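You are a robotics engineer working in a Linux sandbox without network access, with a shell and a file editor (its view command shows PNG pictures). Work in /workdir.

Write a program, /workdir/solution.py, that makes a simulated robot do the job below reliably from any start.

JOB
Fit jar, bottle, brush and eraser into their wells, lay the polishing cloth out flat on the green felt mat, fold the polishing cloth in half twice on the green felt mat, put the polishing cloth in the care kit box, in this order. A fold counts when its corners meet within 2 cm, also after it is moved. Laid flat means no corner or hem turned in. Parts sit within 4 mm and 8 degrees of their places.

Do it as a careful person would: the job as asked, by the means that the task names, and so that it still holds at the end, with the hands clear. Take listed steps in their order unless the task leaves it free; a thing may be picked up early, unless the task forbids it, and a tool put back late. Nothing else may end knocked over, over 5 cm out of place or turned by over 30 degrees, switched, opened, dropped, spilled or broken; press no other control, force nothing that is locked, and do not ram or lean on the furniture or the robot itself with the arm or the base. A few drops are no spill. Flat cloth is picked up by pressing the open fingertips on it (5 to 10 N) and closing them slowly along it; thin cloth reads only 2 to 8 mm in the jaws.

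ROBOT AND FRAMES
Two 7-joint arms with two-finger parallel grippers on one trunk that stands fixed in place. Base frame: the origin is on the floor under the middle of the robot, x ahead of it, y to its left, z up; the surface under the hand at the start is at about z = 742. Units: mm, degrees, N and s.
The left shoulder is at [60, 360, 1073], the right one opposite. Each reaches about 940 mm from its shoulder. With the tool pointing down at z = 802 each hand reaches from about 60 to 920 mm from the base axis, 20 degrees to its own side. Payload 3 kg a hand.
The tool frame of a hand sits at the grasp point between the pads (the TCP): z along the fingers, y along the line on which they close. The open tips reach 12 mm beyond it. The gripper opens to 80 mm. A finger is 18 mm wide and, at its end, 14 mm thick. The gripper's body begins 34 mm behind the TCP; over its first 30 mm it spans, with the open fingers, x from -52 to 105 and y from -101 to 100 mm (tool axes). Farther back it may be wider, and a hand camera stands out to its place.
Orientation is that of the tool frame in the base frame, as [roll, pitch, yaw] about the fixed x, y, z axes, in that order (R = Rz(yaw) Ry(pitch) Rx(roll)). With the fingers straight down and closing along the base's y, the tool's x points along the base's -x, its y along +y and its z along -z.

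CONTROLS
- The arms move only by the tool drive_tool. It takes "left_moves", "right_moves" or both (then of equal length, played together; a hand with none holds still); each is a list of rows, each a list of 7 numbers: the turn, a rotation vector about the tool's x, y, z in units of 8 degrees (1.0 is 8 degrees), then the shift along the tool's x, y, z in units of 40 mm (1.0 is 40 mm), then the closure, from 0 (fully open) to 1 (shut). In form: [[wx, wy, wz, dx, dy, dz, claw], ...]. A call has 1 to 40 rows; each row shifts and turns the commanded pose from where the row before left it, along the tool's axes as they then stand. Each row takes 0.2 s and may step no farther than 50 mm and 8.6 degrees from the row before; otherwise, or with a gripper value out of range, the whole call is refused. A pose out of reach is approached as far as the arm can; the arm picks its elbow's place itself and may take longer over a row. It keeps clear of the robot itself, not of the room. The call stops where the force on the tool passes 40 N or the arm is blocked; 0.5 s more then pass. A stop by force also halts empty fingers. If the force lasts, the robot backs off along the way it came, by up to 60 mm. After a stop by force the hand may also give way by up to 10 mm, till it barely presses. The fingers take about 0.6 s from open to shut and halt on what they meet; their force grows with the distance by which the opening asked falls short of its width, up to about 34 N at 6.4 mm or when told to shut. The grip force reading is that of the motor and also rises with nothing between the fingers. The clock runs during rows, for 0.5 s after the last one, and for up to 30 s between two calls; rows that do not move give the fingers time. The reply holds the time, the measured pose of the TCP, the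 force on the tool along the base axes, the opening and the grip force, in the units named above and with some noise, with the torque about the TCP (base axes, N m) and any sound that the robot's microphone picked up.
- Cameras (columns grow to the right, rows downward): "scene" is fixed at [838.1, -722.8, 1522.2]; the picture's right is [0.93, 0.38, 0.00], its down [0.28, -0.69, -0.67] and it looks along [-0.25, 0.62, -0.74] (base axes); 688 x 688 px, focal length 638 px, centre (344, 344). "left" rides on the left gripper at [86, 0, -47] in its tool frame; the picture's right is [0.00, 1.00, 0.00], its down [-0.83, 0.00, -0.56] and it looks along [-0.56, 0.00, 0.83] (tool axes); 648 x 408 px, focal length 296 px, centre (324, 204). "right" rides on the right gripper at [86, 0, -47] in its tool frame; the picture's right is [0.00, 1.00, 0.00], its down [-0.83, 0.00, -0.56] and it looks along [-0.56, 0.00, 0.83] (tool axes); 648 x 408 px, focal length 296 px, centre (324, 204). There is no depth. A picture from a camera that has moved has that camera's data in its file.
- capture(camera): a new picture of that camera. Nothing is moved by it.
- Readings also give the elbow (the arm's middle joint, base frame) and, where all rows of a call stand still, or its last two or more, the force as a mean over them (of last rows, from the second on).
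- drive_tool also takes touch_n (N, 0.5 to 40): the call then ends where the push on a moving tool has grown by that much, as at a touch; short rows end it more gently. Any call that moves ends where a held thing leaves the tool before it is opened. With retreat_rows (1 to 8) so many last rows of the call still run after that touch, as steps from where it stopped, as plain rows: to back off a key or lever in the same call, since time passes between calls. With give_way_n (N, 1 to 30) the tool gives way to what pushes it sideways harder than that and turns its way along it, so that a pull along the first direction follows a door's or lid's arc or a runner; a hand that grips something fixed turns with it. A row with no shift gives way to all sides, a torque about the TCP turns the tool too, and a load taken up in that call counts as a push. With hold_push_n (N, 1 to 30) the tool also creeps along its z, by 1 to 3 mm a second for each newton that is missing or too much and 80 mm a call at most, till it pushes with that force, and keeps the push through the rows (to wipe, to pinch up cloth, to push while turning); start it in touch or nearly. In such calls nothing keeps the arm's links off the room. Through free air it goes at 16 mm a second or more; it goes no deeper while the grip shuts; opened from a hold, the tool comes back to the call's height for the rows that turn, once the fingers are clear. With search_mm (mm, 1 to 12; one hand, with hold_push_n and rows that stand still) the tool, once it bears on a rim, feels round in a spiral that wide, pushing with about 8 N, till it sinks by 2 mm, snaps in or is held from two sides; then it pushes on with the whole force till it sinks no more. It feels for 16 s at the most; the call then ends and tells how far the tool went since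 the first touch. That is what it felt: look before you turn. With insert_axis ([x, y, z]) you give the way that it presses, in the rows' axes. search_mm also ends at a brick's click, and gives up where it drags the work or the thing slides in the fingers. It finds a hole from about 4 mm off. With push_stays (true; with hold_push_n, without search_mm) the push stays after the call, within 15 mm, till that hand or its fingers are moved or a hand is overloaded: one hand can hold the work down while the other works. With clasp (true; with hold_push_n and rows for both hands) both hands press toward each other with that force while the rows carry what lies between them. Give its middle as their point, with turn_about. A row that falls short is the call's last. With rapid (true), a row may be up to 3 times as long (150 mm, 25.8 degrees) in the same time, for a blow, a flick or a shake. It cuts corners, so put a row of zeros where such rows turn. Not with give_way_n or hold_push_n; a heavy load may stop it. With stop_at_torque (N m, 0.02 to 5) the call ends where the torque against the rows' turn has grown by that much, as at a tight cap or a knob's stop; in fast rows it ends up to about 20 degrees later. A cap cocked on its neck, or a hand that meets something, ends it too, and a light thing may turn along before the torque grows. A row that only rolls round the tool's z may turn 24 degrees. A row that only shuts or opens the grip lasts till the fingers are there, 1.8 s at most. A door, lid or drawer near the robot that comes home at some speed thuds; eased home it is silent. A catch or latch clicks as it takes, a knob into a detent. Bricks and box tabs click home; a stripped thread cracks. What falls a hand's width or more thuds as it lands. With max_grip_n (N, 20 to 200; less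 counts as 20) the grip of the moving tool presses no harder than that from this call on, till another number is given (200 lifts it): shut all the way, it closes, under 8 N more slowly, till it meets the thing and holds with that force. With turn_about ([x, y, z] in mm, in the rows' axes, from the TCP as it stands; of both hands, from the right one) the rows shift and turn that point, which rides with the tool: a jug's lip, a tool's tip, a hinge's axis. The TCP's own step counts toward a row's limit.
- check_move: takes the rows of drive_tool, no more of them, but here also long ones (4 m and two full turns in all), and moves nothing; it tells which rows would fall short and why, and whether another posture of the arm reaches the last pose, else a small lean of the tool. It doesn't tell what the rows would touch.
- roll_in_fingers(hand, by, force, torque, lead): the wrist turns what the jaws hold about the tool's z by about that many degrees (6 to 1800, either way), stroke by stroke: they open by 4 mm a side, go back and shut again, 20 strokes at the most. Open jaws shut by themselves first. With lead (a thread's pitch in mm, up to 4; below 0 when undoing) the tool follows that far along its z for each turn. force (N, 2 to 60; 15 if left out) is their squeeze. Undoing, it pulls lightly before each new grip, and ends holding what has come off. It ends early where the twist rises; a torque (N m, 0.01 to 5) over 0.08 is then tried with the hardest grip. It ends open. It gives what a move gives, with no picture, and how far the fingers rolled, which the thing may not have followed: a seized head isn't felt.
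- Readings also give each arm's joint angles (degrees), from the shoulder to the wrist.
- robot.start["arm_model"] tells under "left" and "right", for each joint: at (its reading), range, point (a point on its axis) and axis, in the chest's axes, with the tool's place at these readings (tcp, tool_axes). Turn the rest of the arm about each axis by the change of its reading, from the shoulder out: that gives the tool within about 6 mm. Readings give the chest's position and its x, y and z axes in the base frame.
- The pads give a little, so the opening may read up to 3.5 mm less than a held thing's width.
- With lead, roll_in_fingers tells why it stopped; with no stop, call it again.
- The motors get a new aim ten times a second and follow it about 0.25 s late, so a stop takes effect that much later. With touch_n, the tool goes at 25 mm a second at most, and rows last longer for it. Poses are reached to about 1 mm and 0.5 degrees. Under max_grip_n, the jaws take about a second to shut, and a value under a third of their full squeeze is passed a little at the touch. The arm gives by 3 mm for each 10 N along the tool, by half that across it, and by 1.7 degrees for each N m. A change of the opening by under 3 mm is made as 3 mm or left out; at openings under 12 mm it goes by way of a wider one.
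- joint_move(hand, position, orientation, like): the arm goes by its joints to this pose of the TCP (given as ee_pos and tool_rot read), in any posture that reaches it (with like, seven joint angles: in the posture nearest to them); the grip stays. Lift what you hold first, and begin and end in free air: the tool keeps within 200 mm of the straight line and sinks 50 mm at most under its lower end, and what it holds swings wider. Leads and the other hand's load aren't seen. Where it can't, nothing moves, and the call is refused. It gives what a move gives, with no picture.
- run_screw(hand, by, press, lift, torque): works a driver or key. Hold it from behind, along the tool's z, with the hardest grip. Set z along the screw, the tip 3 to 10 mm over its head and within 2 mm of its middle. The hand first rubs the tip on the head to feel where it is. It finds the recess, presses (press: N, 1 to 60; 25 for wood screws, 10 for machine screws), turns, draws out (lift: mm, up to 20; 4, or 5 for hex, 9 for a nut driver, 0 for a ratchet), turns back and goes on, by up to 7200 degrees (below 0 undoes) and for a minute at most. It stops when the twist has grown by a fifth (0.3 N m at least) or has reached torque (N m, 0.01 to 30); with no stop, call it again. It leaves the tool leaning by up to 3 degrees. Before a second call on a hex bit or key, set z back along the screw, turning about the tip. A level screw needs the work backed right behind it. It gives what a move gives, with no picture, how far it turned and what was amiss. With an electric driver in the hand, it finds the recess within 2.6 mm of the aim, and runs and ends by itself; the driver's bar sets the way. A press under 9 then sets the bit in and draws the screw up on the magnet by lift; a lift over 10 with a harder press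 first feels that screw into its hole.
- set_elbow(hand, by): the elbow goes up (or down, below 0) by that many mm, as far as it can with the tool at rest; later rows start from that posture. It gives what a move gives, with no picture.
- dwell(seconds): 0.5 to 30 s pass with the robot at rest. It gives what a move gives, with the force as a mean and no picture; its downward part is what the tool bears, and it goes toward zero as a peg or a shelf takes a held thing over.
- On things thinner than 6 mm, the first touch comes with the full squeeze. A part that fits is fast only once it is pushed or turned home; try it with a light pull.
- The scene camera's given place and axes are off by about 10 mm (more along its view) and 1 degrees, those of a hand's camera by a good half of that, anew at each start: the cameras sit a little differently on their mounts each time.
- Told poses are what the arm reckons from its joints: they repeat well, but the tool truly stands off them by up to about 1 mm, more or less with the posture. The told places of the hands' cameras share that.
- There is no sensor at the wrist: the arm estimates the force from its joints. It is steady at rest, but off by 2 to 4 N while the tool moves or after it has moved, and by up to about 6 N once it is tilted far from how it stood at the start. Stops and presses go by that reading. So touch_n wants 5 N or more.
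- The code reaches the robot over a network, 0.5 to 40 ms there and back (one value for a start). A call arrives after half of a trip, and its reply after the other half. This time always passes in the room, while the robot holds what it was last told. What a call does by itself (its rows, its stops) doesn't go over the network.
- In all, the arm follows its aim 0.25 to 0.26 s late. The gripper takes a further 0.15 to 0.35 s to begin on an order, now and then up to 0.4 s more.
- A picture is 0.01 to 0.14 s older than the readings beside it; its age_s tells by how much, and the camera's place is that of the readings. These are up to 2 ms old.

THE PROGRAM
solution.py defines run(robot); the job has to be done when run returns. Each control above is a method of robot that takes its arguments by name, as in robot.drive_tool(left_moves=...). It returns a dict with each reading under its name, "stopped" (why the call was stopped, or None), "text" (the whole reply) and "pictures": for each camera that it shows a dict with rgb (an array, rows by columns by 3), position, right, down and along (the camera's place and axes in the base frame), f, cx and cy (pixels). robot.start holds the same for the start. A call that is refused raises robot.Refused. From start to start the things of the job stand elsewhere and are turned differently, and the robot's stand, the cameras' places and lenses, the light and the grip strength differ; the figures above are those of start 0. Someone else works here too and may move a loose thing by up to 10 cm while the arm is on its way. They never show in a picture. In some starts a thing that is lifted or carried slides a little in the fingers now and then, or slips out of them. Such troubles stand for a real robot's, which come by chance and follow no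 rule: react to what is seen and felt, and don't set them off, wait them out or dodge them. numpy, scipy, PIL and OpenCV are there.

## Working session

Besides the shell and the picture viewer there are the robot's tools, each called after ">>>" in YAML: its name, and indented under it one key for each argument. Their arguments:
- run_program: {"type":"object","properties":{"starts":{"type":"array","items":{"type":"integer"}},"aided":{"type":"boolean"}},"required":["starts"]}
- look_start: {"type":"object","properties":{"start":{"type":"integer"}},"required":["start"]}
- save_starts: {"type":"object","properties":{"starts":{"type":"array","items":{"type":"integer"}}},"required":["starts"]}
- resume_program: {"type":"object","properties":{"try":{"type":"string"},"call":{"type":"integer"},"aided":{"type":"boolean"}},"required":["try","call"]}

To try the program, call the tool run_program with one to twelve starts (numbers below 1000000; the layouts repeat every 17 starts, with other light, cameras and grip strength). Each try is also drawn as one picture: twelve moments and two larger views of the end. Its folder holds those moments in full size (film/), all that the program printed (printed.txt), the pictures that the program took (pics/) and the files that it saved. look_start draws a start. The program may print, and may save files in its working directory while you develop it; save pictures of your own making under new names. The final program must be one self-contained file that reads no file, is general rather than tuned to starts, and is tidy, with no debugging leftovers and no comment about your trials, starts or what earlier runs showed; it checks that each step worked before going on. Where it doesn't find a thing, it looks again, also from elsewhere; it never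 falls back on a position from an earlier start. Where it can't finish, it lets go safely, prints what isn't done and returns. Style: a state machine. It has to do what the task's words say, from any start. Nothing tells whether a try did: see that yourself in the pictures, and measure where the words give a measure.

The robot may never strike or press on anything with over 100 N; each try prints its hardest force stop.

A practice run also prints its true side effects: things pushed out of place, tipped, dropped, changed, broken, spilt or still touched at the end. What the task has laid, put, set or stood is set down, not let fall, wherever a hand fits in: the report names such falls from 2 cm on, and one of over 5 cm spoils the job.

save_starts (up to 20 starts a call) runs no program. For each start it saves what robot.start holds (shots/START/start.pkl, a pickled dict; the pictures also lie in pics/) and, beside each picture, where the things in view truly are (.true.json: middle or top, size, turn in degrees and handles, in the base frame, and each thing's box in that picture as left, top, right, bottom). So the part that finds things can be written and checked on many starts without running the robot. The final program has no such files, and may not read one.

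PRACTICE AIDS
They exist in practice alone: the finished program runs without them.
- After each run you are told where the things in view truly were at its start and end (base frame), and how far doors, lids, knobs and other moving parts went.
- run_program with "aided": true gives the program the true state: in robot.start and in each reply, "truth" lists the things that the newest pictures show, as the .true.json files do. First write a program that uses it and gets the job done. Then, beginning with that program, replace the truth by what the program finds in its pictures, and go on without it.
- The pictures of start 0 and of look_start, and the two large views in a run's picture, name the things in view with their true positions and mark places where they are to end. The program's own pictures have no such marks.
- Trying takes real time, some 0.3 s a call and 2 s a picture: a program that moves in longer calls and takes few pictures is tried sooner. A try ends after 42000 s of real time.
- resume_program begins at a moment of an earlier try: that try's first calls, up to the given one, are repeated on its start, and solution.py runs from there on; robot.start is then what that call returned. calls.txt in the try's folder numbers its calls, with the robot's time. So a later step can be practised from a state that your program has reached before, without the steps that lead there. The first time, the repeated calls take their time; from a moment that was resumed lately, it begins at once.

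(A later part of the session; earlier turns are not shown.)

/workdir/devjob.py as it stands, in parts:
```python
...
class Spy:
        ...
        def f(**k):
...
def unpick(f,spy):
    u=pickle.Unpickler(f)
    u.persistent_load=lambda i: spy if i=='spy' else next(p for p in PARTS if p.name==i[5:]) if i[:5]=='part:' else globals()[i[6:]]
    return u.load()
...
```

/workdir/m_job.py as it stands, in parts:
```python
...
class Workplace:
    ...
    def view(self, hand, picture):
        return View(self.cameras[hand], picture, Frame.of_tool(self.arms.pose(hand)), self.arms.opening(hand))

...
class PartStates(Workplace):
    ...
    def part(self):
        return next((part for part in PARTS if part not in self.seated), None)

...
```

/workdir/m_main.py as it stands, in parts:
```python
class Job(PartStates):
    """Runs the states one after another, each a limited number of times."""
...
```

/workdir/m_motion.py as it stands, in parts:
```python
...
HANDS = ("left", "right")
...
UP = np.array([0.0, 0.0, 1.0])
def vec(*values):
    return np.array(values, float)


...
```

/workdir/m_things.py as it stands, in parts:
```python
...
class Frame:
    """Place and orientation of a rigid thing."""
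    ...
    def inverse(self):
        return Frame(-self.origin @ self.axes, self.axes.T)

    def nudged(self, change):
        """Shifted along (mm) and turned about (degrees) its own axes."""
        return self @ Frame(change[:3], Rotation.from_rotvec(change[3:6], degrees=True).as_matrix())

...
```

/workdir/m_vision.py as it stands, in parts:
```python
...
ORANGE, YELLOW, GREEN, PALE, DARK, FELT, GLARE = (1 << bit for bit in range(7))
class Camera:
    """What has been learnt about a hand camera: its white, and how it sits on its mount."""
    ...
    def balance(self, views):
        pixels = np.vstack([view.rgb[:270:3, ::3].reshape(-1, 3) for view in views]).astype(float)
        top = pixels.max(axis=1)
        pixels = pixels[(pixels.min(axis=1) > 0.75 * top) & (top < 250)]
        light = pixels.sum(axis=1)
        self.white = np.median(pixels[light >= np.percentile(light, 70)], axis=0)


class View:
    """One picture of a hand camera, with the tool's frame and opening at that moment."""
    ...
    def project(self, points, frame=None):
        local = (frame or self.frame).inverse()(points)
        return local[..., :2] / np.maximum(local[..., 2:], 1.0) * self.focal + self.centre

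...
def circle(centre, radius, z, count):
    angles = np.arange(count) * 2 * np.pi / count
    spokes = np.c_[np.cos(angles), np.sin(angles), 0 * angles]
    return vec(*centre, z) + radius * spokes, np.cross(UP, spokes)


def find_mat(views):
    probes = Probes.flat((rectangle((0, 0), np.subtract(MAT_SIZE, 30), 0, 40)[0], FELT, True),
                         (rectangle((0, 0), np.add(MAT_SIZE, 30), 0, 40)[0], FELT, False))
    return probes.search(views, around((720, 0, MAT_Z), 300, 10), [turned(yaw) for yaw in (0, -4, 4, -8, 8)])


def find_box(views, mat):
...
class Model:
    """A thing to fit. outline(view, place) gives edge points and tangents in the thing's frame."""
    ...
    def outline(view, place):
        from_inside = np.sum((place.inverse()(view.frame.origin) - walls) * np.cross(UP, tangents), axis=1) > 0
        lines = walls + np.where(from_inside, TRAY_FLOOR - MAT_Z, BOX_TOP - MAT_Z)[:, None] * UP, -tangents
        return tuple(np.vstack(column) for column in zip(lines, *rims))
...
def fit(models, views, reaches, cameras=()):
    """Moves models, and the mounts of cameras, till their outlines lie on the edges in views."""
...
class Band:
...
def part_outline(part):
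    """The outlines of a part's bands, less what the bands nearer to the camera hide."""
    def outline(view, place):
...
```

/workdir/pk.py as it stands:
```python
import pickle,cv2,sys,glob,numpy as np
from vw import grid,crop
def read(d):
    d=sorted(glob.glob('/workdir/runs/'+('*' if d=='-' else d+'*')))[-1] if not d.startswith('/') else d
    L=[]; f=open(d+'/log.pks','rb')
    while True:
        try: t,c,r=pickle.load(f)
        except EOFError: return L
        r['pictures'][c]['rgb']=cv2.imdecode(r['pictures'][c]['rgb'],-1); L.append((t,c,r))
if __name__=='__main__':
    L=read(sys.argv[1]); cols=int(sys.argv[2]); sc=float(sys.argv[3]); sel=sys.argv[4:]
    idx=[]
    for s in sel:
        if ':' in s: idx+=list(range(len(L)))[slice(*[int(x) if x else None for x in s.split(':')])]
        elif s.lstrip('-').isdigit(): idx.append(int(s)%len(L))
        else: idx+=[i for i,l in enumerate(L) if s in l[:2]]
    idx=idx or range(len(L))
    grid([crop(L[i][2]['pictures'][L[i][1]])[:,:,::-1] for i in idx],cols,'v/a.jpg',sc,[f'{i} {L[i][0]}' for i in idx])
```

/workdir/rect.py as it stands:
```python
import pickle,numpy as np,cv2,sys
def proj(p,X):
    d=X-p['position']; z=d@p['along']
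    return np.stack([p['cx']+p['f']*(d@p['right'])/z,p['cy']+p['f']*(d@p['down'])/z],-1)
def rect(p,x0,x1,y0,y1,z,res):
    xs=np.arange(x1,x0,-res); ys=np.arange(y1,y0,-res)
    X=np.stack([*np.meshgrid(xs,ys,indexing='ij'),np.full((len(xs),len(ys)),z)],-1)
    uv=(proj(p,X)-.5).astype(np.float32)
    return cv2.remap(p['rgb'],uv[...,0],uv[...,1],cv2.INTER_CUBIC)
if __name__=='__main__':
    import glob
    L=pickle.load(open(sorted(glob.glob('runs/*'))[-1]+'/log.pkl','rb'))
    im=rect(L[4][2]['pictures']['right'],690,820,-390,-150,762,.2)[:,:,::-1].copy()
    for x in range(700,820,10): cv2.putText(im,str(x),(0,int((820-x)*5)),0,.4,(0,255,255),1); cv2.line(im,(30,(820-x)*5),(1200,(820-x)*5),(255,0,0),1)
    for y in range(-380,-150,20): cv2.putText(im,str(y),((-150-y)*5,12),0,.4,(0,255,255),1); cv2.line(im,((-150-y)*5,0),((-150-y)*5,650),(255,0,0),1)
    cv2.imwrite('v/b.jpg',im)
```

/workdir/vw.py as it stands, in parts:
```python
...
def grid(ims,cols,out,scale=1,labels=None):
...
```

View /workdir/v/a.jpg

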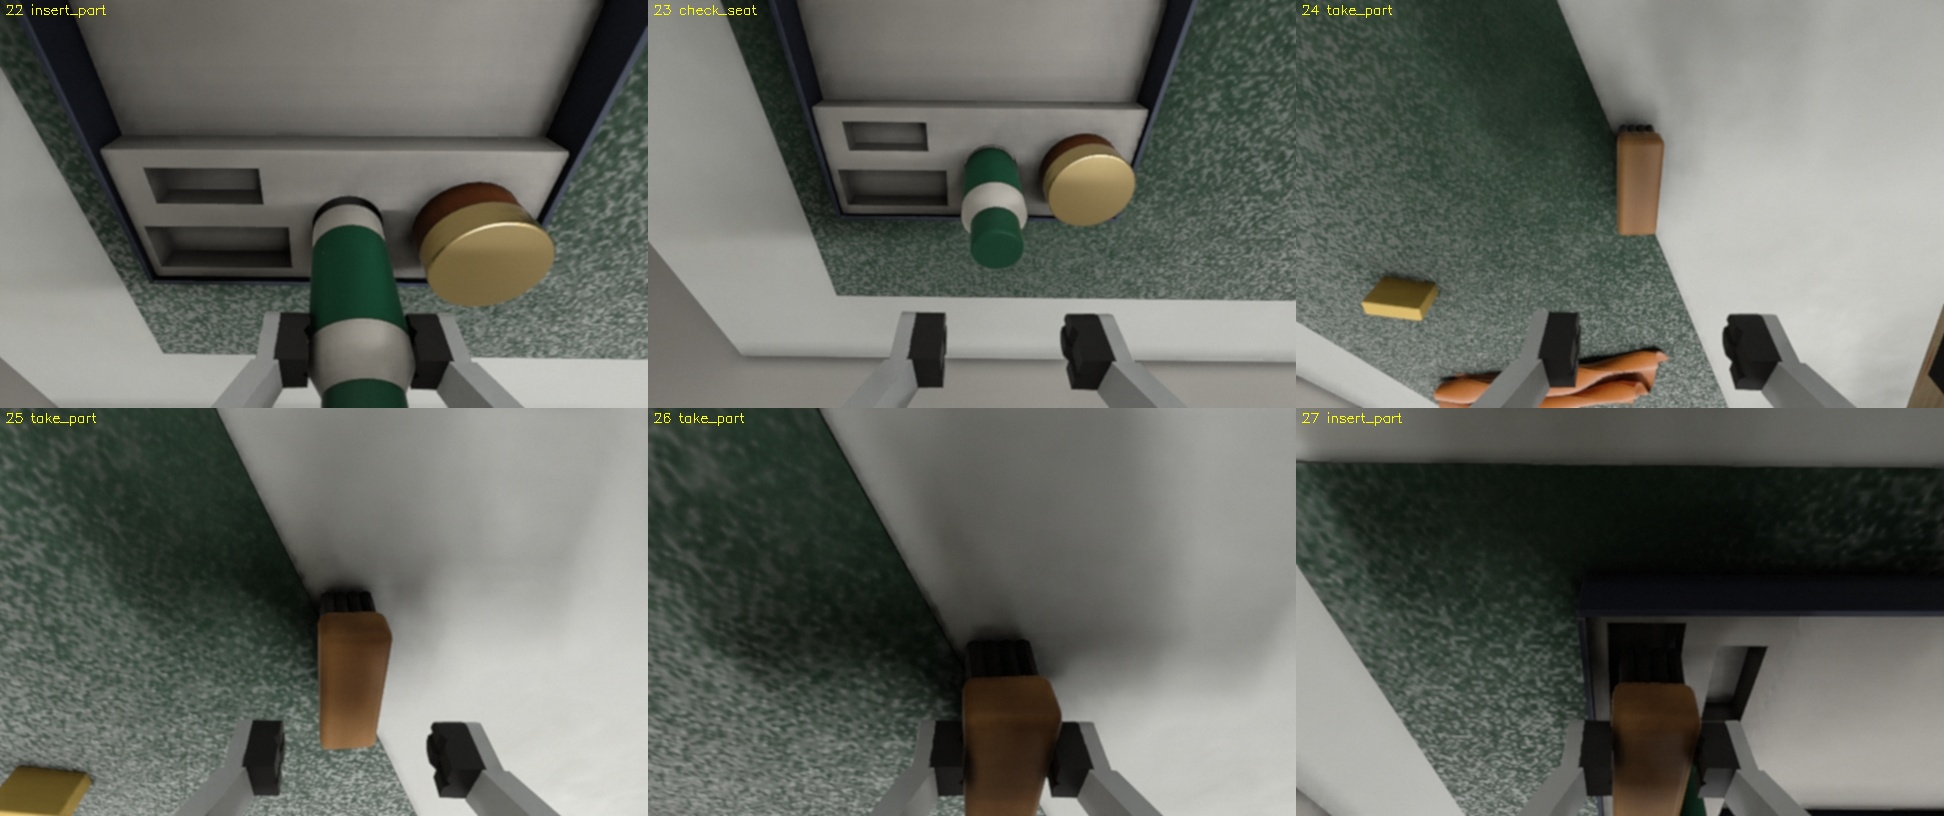

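```bash
cd /workdir && cat > tl.py <<'E'
import pickle,time,sys,glob,os
from pk import read
from vw import grid
exec('\n\n'.join(open(f'/workdir/m_{n}.py').read() for n in('head','motion','things','plan','vision','fabric','job','cloth','main') if os.path.exists(f'/workdir/m_{n}.py')))
exec(open('/workdir/devjob.py').read().split('def note')[0])
def note(*a): print('   >',*a)
def snaps(run):
    d=sorted(glob.glob('/workdir/runs/'+run+'*'))[-1] if run[0]!='/' else run
    return [unpick(open(f,'rb'),None) for f in sorted(glob.glob(d+'/snap_*'),key=lambda f:int(f.split('snap_')[1].split('_')[1]))]
def load(run):
    S=snaps(run); J=Job.__new__(Job); J.__dict__.update(S[-1][1]); V=[]
    for tag,c,r in read(run):
        if c=='scene': continue
        tool=Frame(r[c+'_ee_pos'],Rotation.from_euler('xyz',r[c+'_tool_rot'],degrees=True).as_matrix())
        v=View(J.cameras[c],r['pictures'][c],tool,r[c+'_opening']); v.tag=tag; v.hand=c; v.clock=r['clock']; v.r=r
        v.truth={t['name'].split()[-1]+('' if 'centre' in t else 'T'):t for t in r.get('truth',[])}; V.append(v)
    return J,S,V
def draw(v,models,scale=1):
    im=np.clip(v.colours*200,0,255).astype(np.uint8)[:,:,::-1].copy(); im[~v.clear]//=2
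    im=cv2.resize(im,None,fx=scale,fy=scale,interpolation=cv2.INTER_CUBIC)
    for m in models:
        for u in (v.project(m.place(m.outline(v,m.place)[0]))+.5)*scale-.5:
            if abs(u).max()<5000: cv2.circle(im,tuple(u.round().astype(int)),1,(0,0,255),-1)
    return im
E
cat > t1.py <<'E'
from tl import *
def in_hand(part,view,start,shifts,loose):
    across=np.abs(start.axes[1]); best=None
    for s in shifts:
        m=Model(view.tool@start.nudged(vec(*(s[0]*np.cross(start.axes[1],UP)+s[1]*UP),0,0,0)),part_outline(part),(*(0.4+loose*(1-across)),*(loose*across)))
        fit([m],[view],(4,2,1))
        if best is None or m.support>best.support+.02: best=m
    return best
ims=[]
for run in sorted(glob.glob('/workdir/runs/054*')):
    J,S,V=load(run)
    for n,s in S:
        if n!='insert_part': continue
        h=s['hold']; k=[i for i,v in enumerate(V) if v.tag=='insert_part' and abs(v.clock-s['arms'].reading['clock'])<.1][0]
        v0,v1=V[k-1],V[k]; nom=h.grip.inverse(); t=time.time()
        m0=in_hand(h.part,v0,nom,[(0,0)],2); A=v0.tool.inverse()@m0.place
        m1=in_hand(h.part,v1,A,[(0,0),(0,-6),(0,-12),(7,-4),(-7,-4)],5); B=v1.tool.inverse()@m1.place
        c=(0,0,h.part.size[2]/2); est=(v1.tool@B@A.inverse()@nom); tr=v1.truth[h.part.name]
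        D=A.inverse()@B
        print(run[-7:],h.part.name,'sup %.2f %.2f'%(m0.support,m1.support),'bias',(nom.inverse()@A).origin,'slide',D.origin,'%.1f'%D.tilt,'err est',est(c)-tr['centre'],'err nom',(v1.tool@nom)(c)-tr['centre'],tr['tilt'],'%.1fs'%(time.time()-t))
        if np.linalg.norm(D.origin)>1.5: ims+=[draw(v0,[m0])[130:,170:480],draw(v1,[m1])[130:,170:480]]
grid(ims,6,'v/a.jpg',1)
E
python3 t1.py; grep -n "==" runs/054_start13/trace.txt | head -3
```

```text
_start0 jar sup 0.99 0.98 bias [-0.1 -0.2  0.4] slide [-0.1  0.1 -0.5] 0.2 err est [-0.1 -1.   0.3] err nom [-0.1 -1.2  0.8] 0 0.2s
_start0 bottle sup 0.82 0.94 bias [ 1.3 -0.4 -1.9] slide [-0.5  0.   0.2] 0.1 err est [-0.8 -1.   0.2] err nom [-0.4 -0.9 -0. ] 0 0.2s
_start0 brush sup 0.96 0.84 bias [ 0.7 -0.2  0. ] slide [-0.3  0.6  0.2] 0.2 err est [-0.8 -1.5  0.2] err nom [-0.2 -1.3 -0. ] 0 0.1s
_start0 eraser sup 1.00 0.95 bias [ 0.3  2.5 -8.9] slide [ 0.2  0.3 -0.3] 0.1 err est [-0.5 -0.3 -0.3] err nom [-0.3 -0.5  0.1] 0 0.1s
start13 jar sup 0.99 0.98 bias [0.2 0.4 0.5] slide [-0.4  0.1  0. ] 0.1 err est [ 0.6 -0.5  0.1] err nom [ 0.9 -0.3  0.1] 0 0.1s
start13 bottle sup 0.76 0.83 bias [ 0.9  0.  -1. ] slide [-0.1  0.2 -0.5] 0.7 err est [ 0.6 -0.4 -0.9] err nom [ 0.2 -0.7 -0.4] 0 0.2s
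start13 brush sup 0.90 0.84 bias [ 0.7  0.4 -0.3] slide [ 0.2 -0.5  0.6] 0.8 err est [ 0.7 -0.6  0.3] err nom [ 0.2 -0.5 -0.2] 0 0.1s
start13 eraser sup 0.81 0.84 bias [-1.4  4.2 -0.2] slide [-0.1  0.3 -0.5] 0.9 err est [ 0.6 -0.1 -0.2] err nom [ 0.5 -0.1  0.3] 0 0.1s
start14 jar sup 1.00 0.96 bias [-0.5 -0.1  0.7] slide [ 0.  -0.1 -0.4] 0.5 err est [ 0.2 -0.1 -0.4] err nom [-0.1 -0.2  0. ] 0 0.1s
start14 bottle sup 0.90 0.91 bias [ 1.2 -0.1 -2.5] slide [-0.3 -0.  -0.2] 0.1 err est [-1.1 -0.8 -0.2] err nom [-1.  -0.7 -0. ] 0 0.2s
start14 brush sup 0.72 0.75 bias [ 0.8 -0.6 -0.3] slide [0.2 0.3 0.6] 0.4 err est [-0.7 -1.2  0.1] err nom [-0.4 -1.2 -0.5] 0 0.1s
start14 eraser sup 0.94 0.94 bias [-0.5  1.2 -6.4] slide [ 0.5  0.6 -0.2] 0.9 err est [-0.9  0.8 -0.3] err nom [-0.6  0.3  0. ] 0 0.1s
_start3 jar sup 0.99 0.85 bias [-0.1 -0.4  0.3] slide [ 0.7 -0.1 -0.4] 0.1 err est [-0.1 -0.7 -0.6] err nom [-0.6 -1.  -0.2] 0 0.2s
_start3 bottle sup 0.84 0.84 bias [ 1.4 -0.4 -2.4] slide [-0.1  0.4 -0.1] 0.2 err est [-1.  -0.5  0.1] err nom [-0.9 -0.9  0.2] 0 0.2s
_start3 brush sup 0.81 0.81 bias [ 0.7 -0.2  0. ] slide [ 0.1 -0.1  1. ] 1.1 err est [-0.6 -1.6  0.7] err nom [-0.7 -1.4 -0.3] 0 0.1s
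_start3 eraser sup 0.78 0.86 bias [ 0.1  9.2 -0.9] slide [-0.3  0.2  0.3] 5.5 err est [-2.2 -0.2 -0.4] err nom [-0.7 -0.5  0.2] 0 0.1s
_start8 jar sup 0.99 0.96 bias [-0.6 -0.2  0.3] slide [ 0.  -0.2 -3.9] 0.2 err est [-0.4  0.1 -0.3] err nom [-0.6  0.1  3.6] 0 0.2s
_start9 jar sup 0.95 0.98 bias [0.2 0.5 0.6] slide [-0.3  0.2 -0.3] 0.4 err est [-0.6 -0.5 -0.4] err nom [-0.3 -0.5 -0.1] 0 0.2s
_start9 bottle sup 0.63 0.81 bias [ 0.9  0.  -0.6] slide [ 0.9  0.5 -3. ] 2.5 err est [ 2.   0.9 -3. ] err nom [-1.   0.4 -0. ] 0 0.2s
_start9 brush sup 0.73 0.73 bias [ 1.2  0.7 -0.9] slide [ 8.5  0.2 -3.9] 1.5 err est [-0.2 -1.2  1.1] err nom [ 0.1 -9.3  4.9] 2 0.1s
1:== survey jar (after call 0)
28:== survey jar (after call 8)
73:== choose_part jar (after call 28)
```

View /workdir/v/a.jpg

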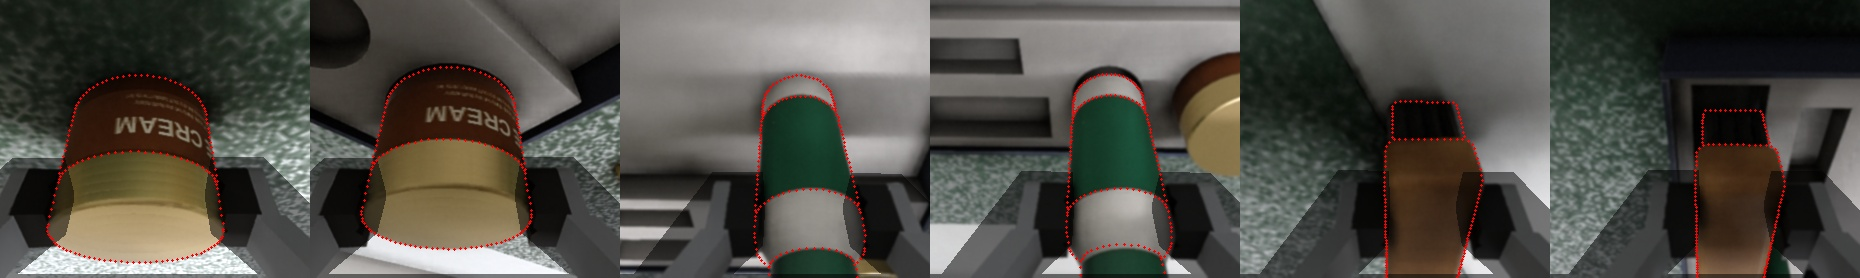

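```bash
cd /workdir && cat > t2.py <<'E'
from tl import *
import copy
J,S,V=load('054_start13')
for k in (0,4):
    C={h:Camera() for h in HANDS}; W=[]
    for v in V[k:k+4]:
        w=copy.copy(v); w.camera=C[v.hand]; W.append(w)
    for h in HANDS: C[h].balance([w for w in W if w.hand==h])
    s,mat=find_mat(W); print(s,mat.origin,mat.yaw,[C[h].white for h in HANDS])
    m=Model(mat,mat_outline,(30,30,0,0,0,5),True); fit([m],W,(25,12,6),C.values()); print(m.place.origin,m.support)
    s,b=find_box([w for w in W if w.hand=='right'],m.place); print(s,b.origin)
    if k==0: ims=[draw(w,[m]) for w in W]+[np.dstack([(w.classes&c>0)*255 for c in (PALE,FELT,GREEN|ORANGE|YELLOW)]).astype(np.uint8) for w in W]
grid(ims,4,'v/a.jpg',.7)
E
python3 t2.py
```

```text
0.5213675213570028 [760.   0. 742.] 0.0 [array([129., 146., 125.]), array([178., 178., 170.])]
[760.6 -16.  742. ] 1.0
0.9999999999825039 [ 707.7 -320.   742. ]
0.6120689655048478 [760.   0. 742.] 0.0 [array([137., 150., 132.]), array([179., 179., 171.])]
[761.2 -16.7 742. ] 1.0
0.9901960784139289 [ 706.9 -317.7  742. ]
```

View /workdir/v/a.jpg

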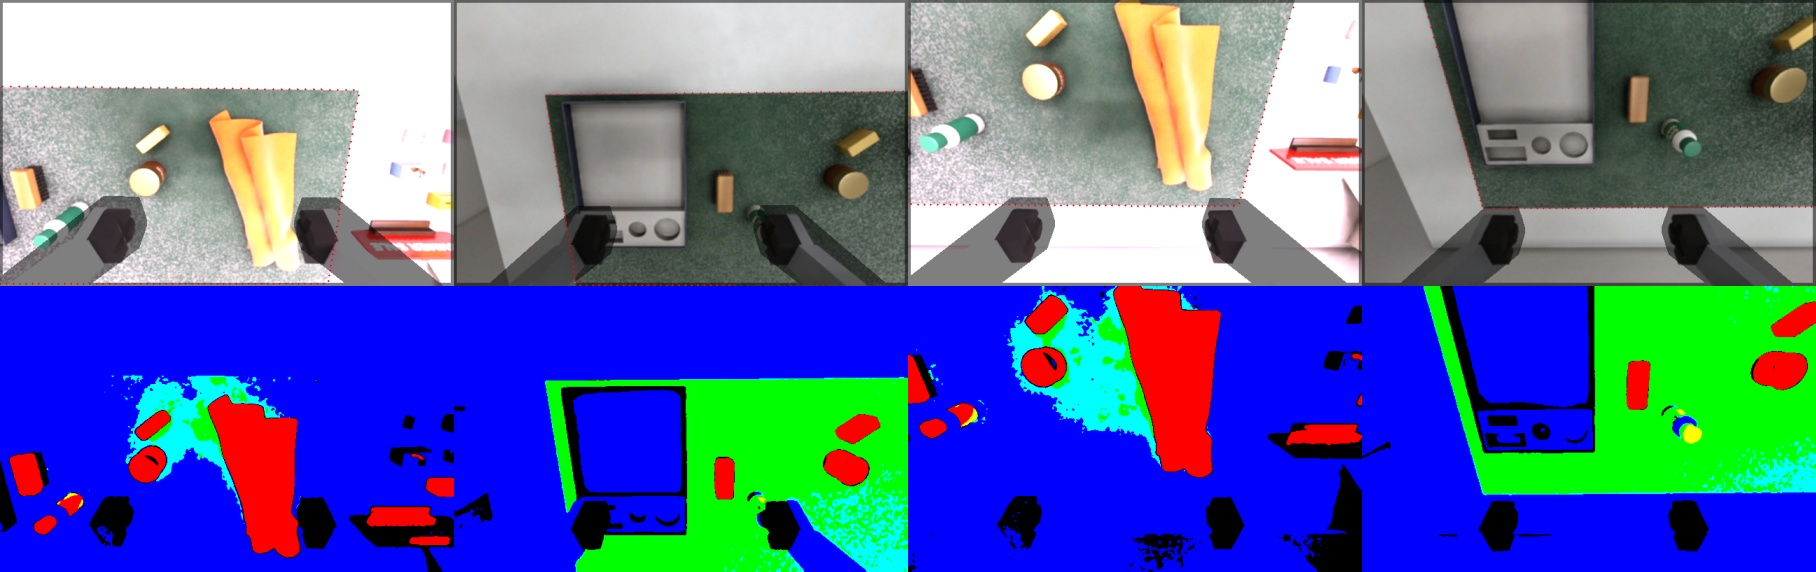

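>>> save_starts:
  starts: [17,18,19,20,21,22,23,24,25,26,27,28,29,30,31,32,33,34,35,36]

```text
shots/17: start.pkl, pics/000_scene.true.json, pics/000_right.true.json, pics/000_left.true.json
shots/18: start.pkl, pics/000_scene.true.json, pics/000_right.true.json, pics/000_left.true.json
shots/19: start.pkl, pics/000_scene.true.json, pics/000_right.true.json, pics/000_left.true.json
shots/20: start.pkl, pics/000_scene.true.json, pics/000_right.true.json, pics/000_left.true.json
shots/21: start.pkl, pics/000_scene.true.json, pics/000_right.true.json, pics/000_left.true.json
shots/22: start.pkl, pics/000_scene.true.json, pics/000_right.true.json, pics/000_left.true.json
shots/23: start.pkl, pics/000_scene.true.json, pics/000_right.true.json, pics/000_left.true.json
shots/24: start.pkl, pics/000_scene.true.json, pics/000_right.true.json, pics/000_left.true.json
shots/25: start.pkl, pics/000_scene.true.json, pics/000_right.true.json, pics/000_left.true.json
shots/26: start.pkl, pics/000_scene.true.json, pics/000_right.true.json, pics/000_left.true.json
shots/27: start.pkl, pics/000_scene.true.json, pics/000_right.true.json, pics/000_left.true.json
shots/28: start.pkl, pics/000_scene.true.json, pics/000_right.true.json, pics/000_left.true.json
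shots/29: start.pkl, pics/000_scene.true.json, pics/000_right.true.json, pics/000_left.true.json
shots/30: start.pkl, pics/000_scene.true.json, pics/000_right.true.json, pics/000_left.true.json
shots/31: start.pkl, pics/000_scene.true.json, pics/000_right.true.json, pics/000_left.true.json
shots/32: start.pkl, pics/000_scene.true.json, pics/000_right.true.json, pics/000_left.true.json
shots/33: start.pkl, pics/000_scene.true.json, pics/000_right.true.json, pics/000_left.true.json
shots/34: start.pkl, pics/000_scene.true.json, pics/000_right.true.json, pics/000_left.true.json
shots/35: start.pkl, pics/000_scene.true.json, pics/000_right.true.json, pics/000_left.true.json
shots/36: start.pkl, pics/000_scene.true.json, pics/000_right.true.json, pics/000_left.true.json
```

```bash
cd /workdir && cat > t3.py <<'E'
import pickle,numpy as np,cv2
from vw import grid
R=[]
for s in range(37):
    d=pickle.load(open(f'shots/{s}/start.pkl','rb'))
    for h in('left','right'):
        im=d['pictures'][h]['rgb']; t=im[10:60,200:450].reshape(-1,3)
        R.append((np.median(t,0),s,h,im,(im[:270].max(2)>=250).mean()))
R.sort(key=lambda r:r[0].sum())
for r in R[:5]+R[-14:]: print(r[1],r[2],r[0],round(r[4],2))
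print(np.sort([round(r[0][0]/r[0][2],2) for r in R]))
grid([r[3][:,:,::-1] for r in R[:3]+R[-6:]],3,'v/a.jpg',.9,[r[1:3] for r in R[:3]+R[-6:]])
E
python3 t3.py
```

```text
1 right [47.5 50.  48. ] 0.0
26 left [50. 60. 37.] 0.0
20 left [44. 61. 49.] 0.0
24 left [47. 61. 46.] 0.0
12 left [54. 64. 41.] 0.0
9 left [180. 179. 173.] 0.0
36 left [190. 180. 165.] 0.0
10 right [193. 182. 164.] 0.0
21 left [187. 181. 172.] 0.01
2 right [182. 185. 183.] 0.0
31 right [184. 185. 184.] 0.0
0 left [197. 187. 173.] 0.0
34 left [184. 190. 187.] 0.0
0 right [201. 187. 174.] 0.0
29 right [204. 194. 178.] 0.0
32 right [214. 197. 180.] 0.0
11 left [205. 204. 195.] 0.0
11 right [213. 223. 223.] 0.0
3 right [254. 241. 213.] 0.14
[0.89 0.9  0.94 0.96 0.97 0.98 0.98 0.99 0.99 0.99 0.99 1.   1.   1.01
 1.01 1.01 1.01 1.01 1.02 1.02 1.02 1.02 1.02 1.03 1.03 1.04 1.04 1.04
 1.04 1.04 1.05 1.05 1.05 1.05 1.05 1.05 1.06 1.07 1.08 1.08 1.09 1.09
 1.09 1.1  1.1  1.1  1.1  1.11 1.12 1.12 1.14 1.14 1.14 1.14 1.15 1.15
 1.15 1.15 1.16 1.16 1.17 1.18 1.18 1.18 1.19 1.19 1.19 1.2  1.2  1.21
 1.22 1.23 1.32 1.35]
```

View /workdir/v/a.jpg

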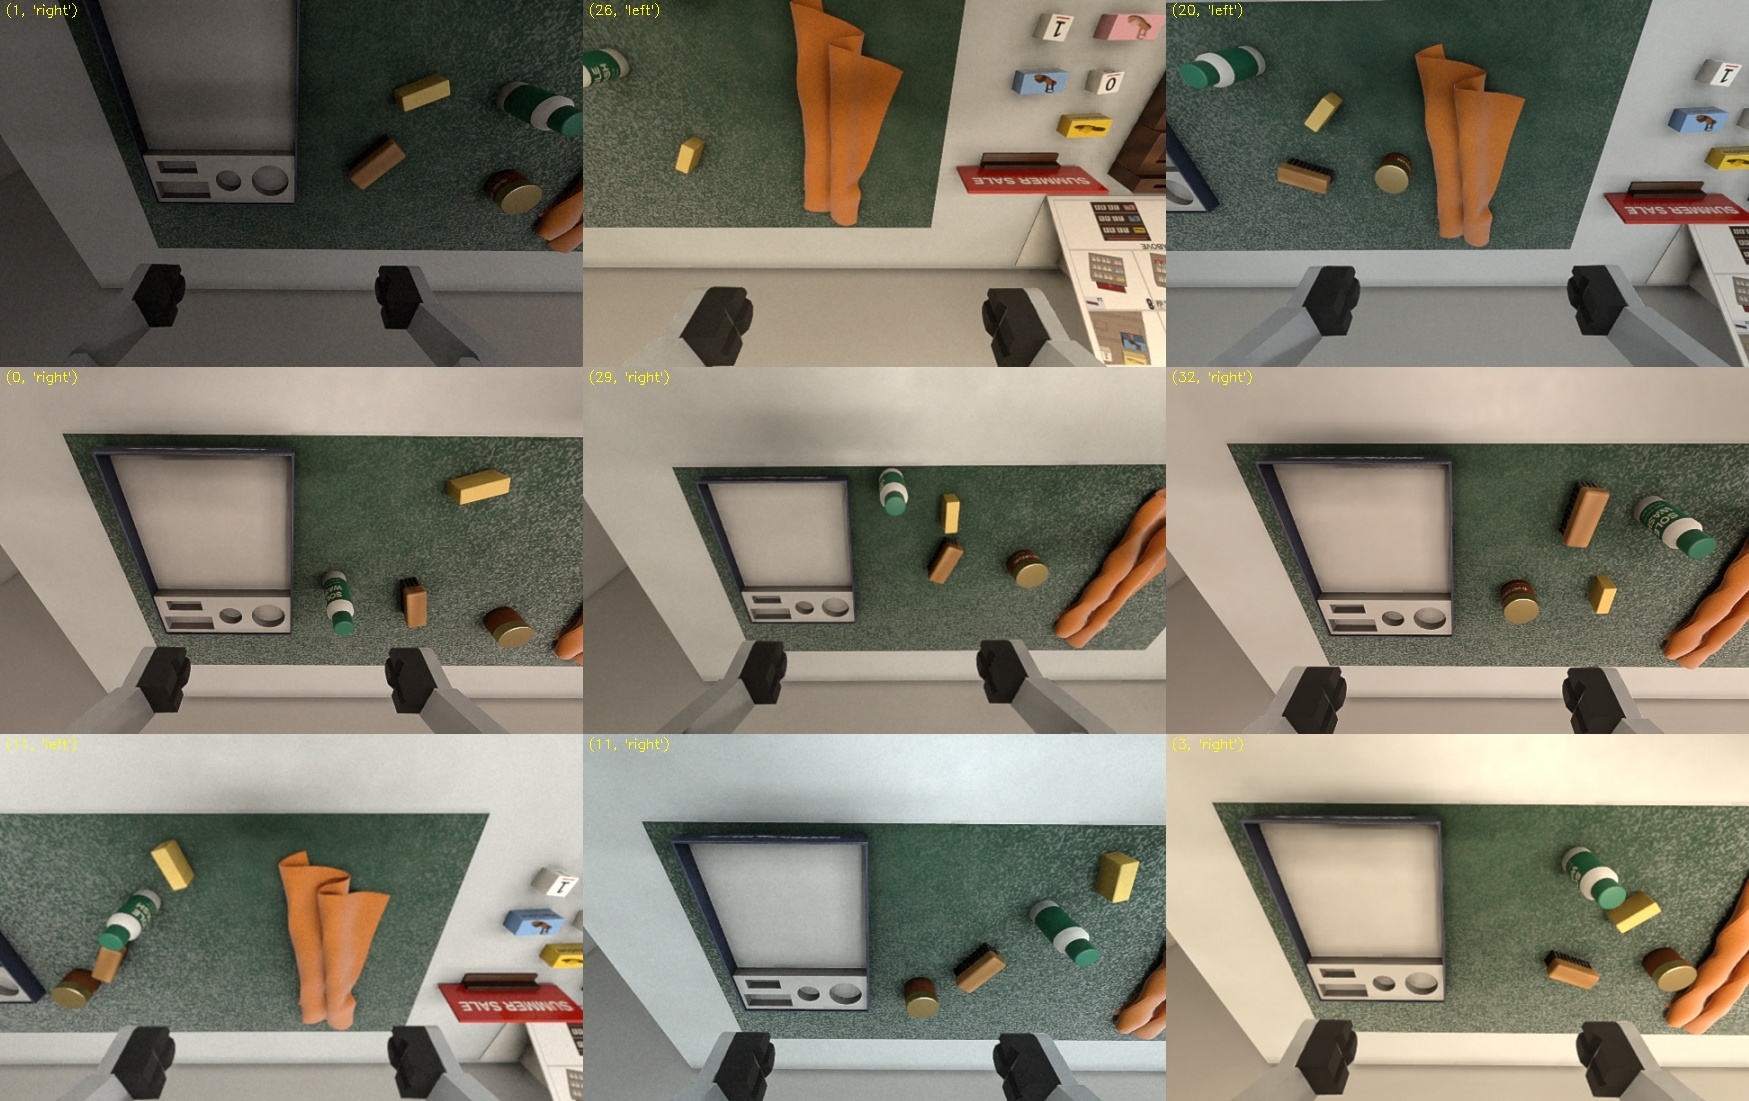

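```bash
cd /workdir && python3 pk.py 054_start13 2 1 0 2 && python3 - <<'E'
from pk import *
L=read('054_start13'); im=L[0][2]['pictures']['left']['rgb']; print(im[10:110:20,20:640:100].tolist()); print(im[200,380],im[250,400],im[200,300])
E
```

```text
[[[255, 255, 255], [255, 255, 255], [255, 255, 255], [255, 255, 255], [254, 255, 254], [255, 255, 255], [255, 255, 255]], [[255, 255, 255], [254, 254, 254], [255, 255, 255], [255, 255, 255], [255, 255, 255], [255, 255, 255], [255, 255, 255]], [[255, 255, 255], [254, 254, 254], [255, 255, 255], [255, 255, 255], [255, 255, 255], [255, 255, 255], [254, 254, 254]], [[255, 254, 254], [255, 255, 255], [254, 254, 254], [255, 255, 255], [255, 255, 255], [254, 254, 254], [255, 255, 255]], [[255, 255, 255], [255, 255, 255], [255, 255, 255], [254, 255, 255], [255, 255, 255], [255, 255, 255], [255, 254, 255]]]
[255 172  98] [255 180  87] [51 67 51]
```

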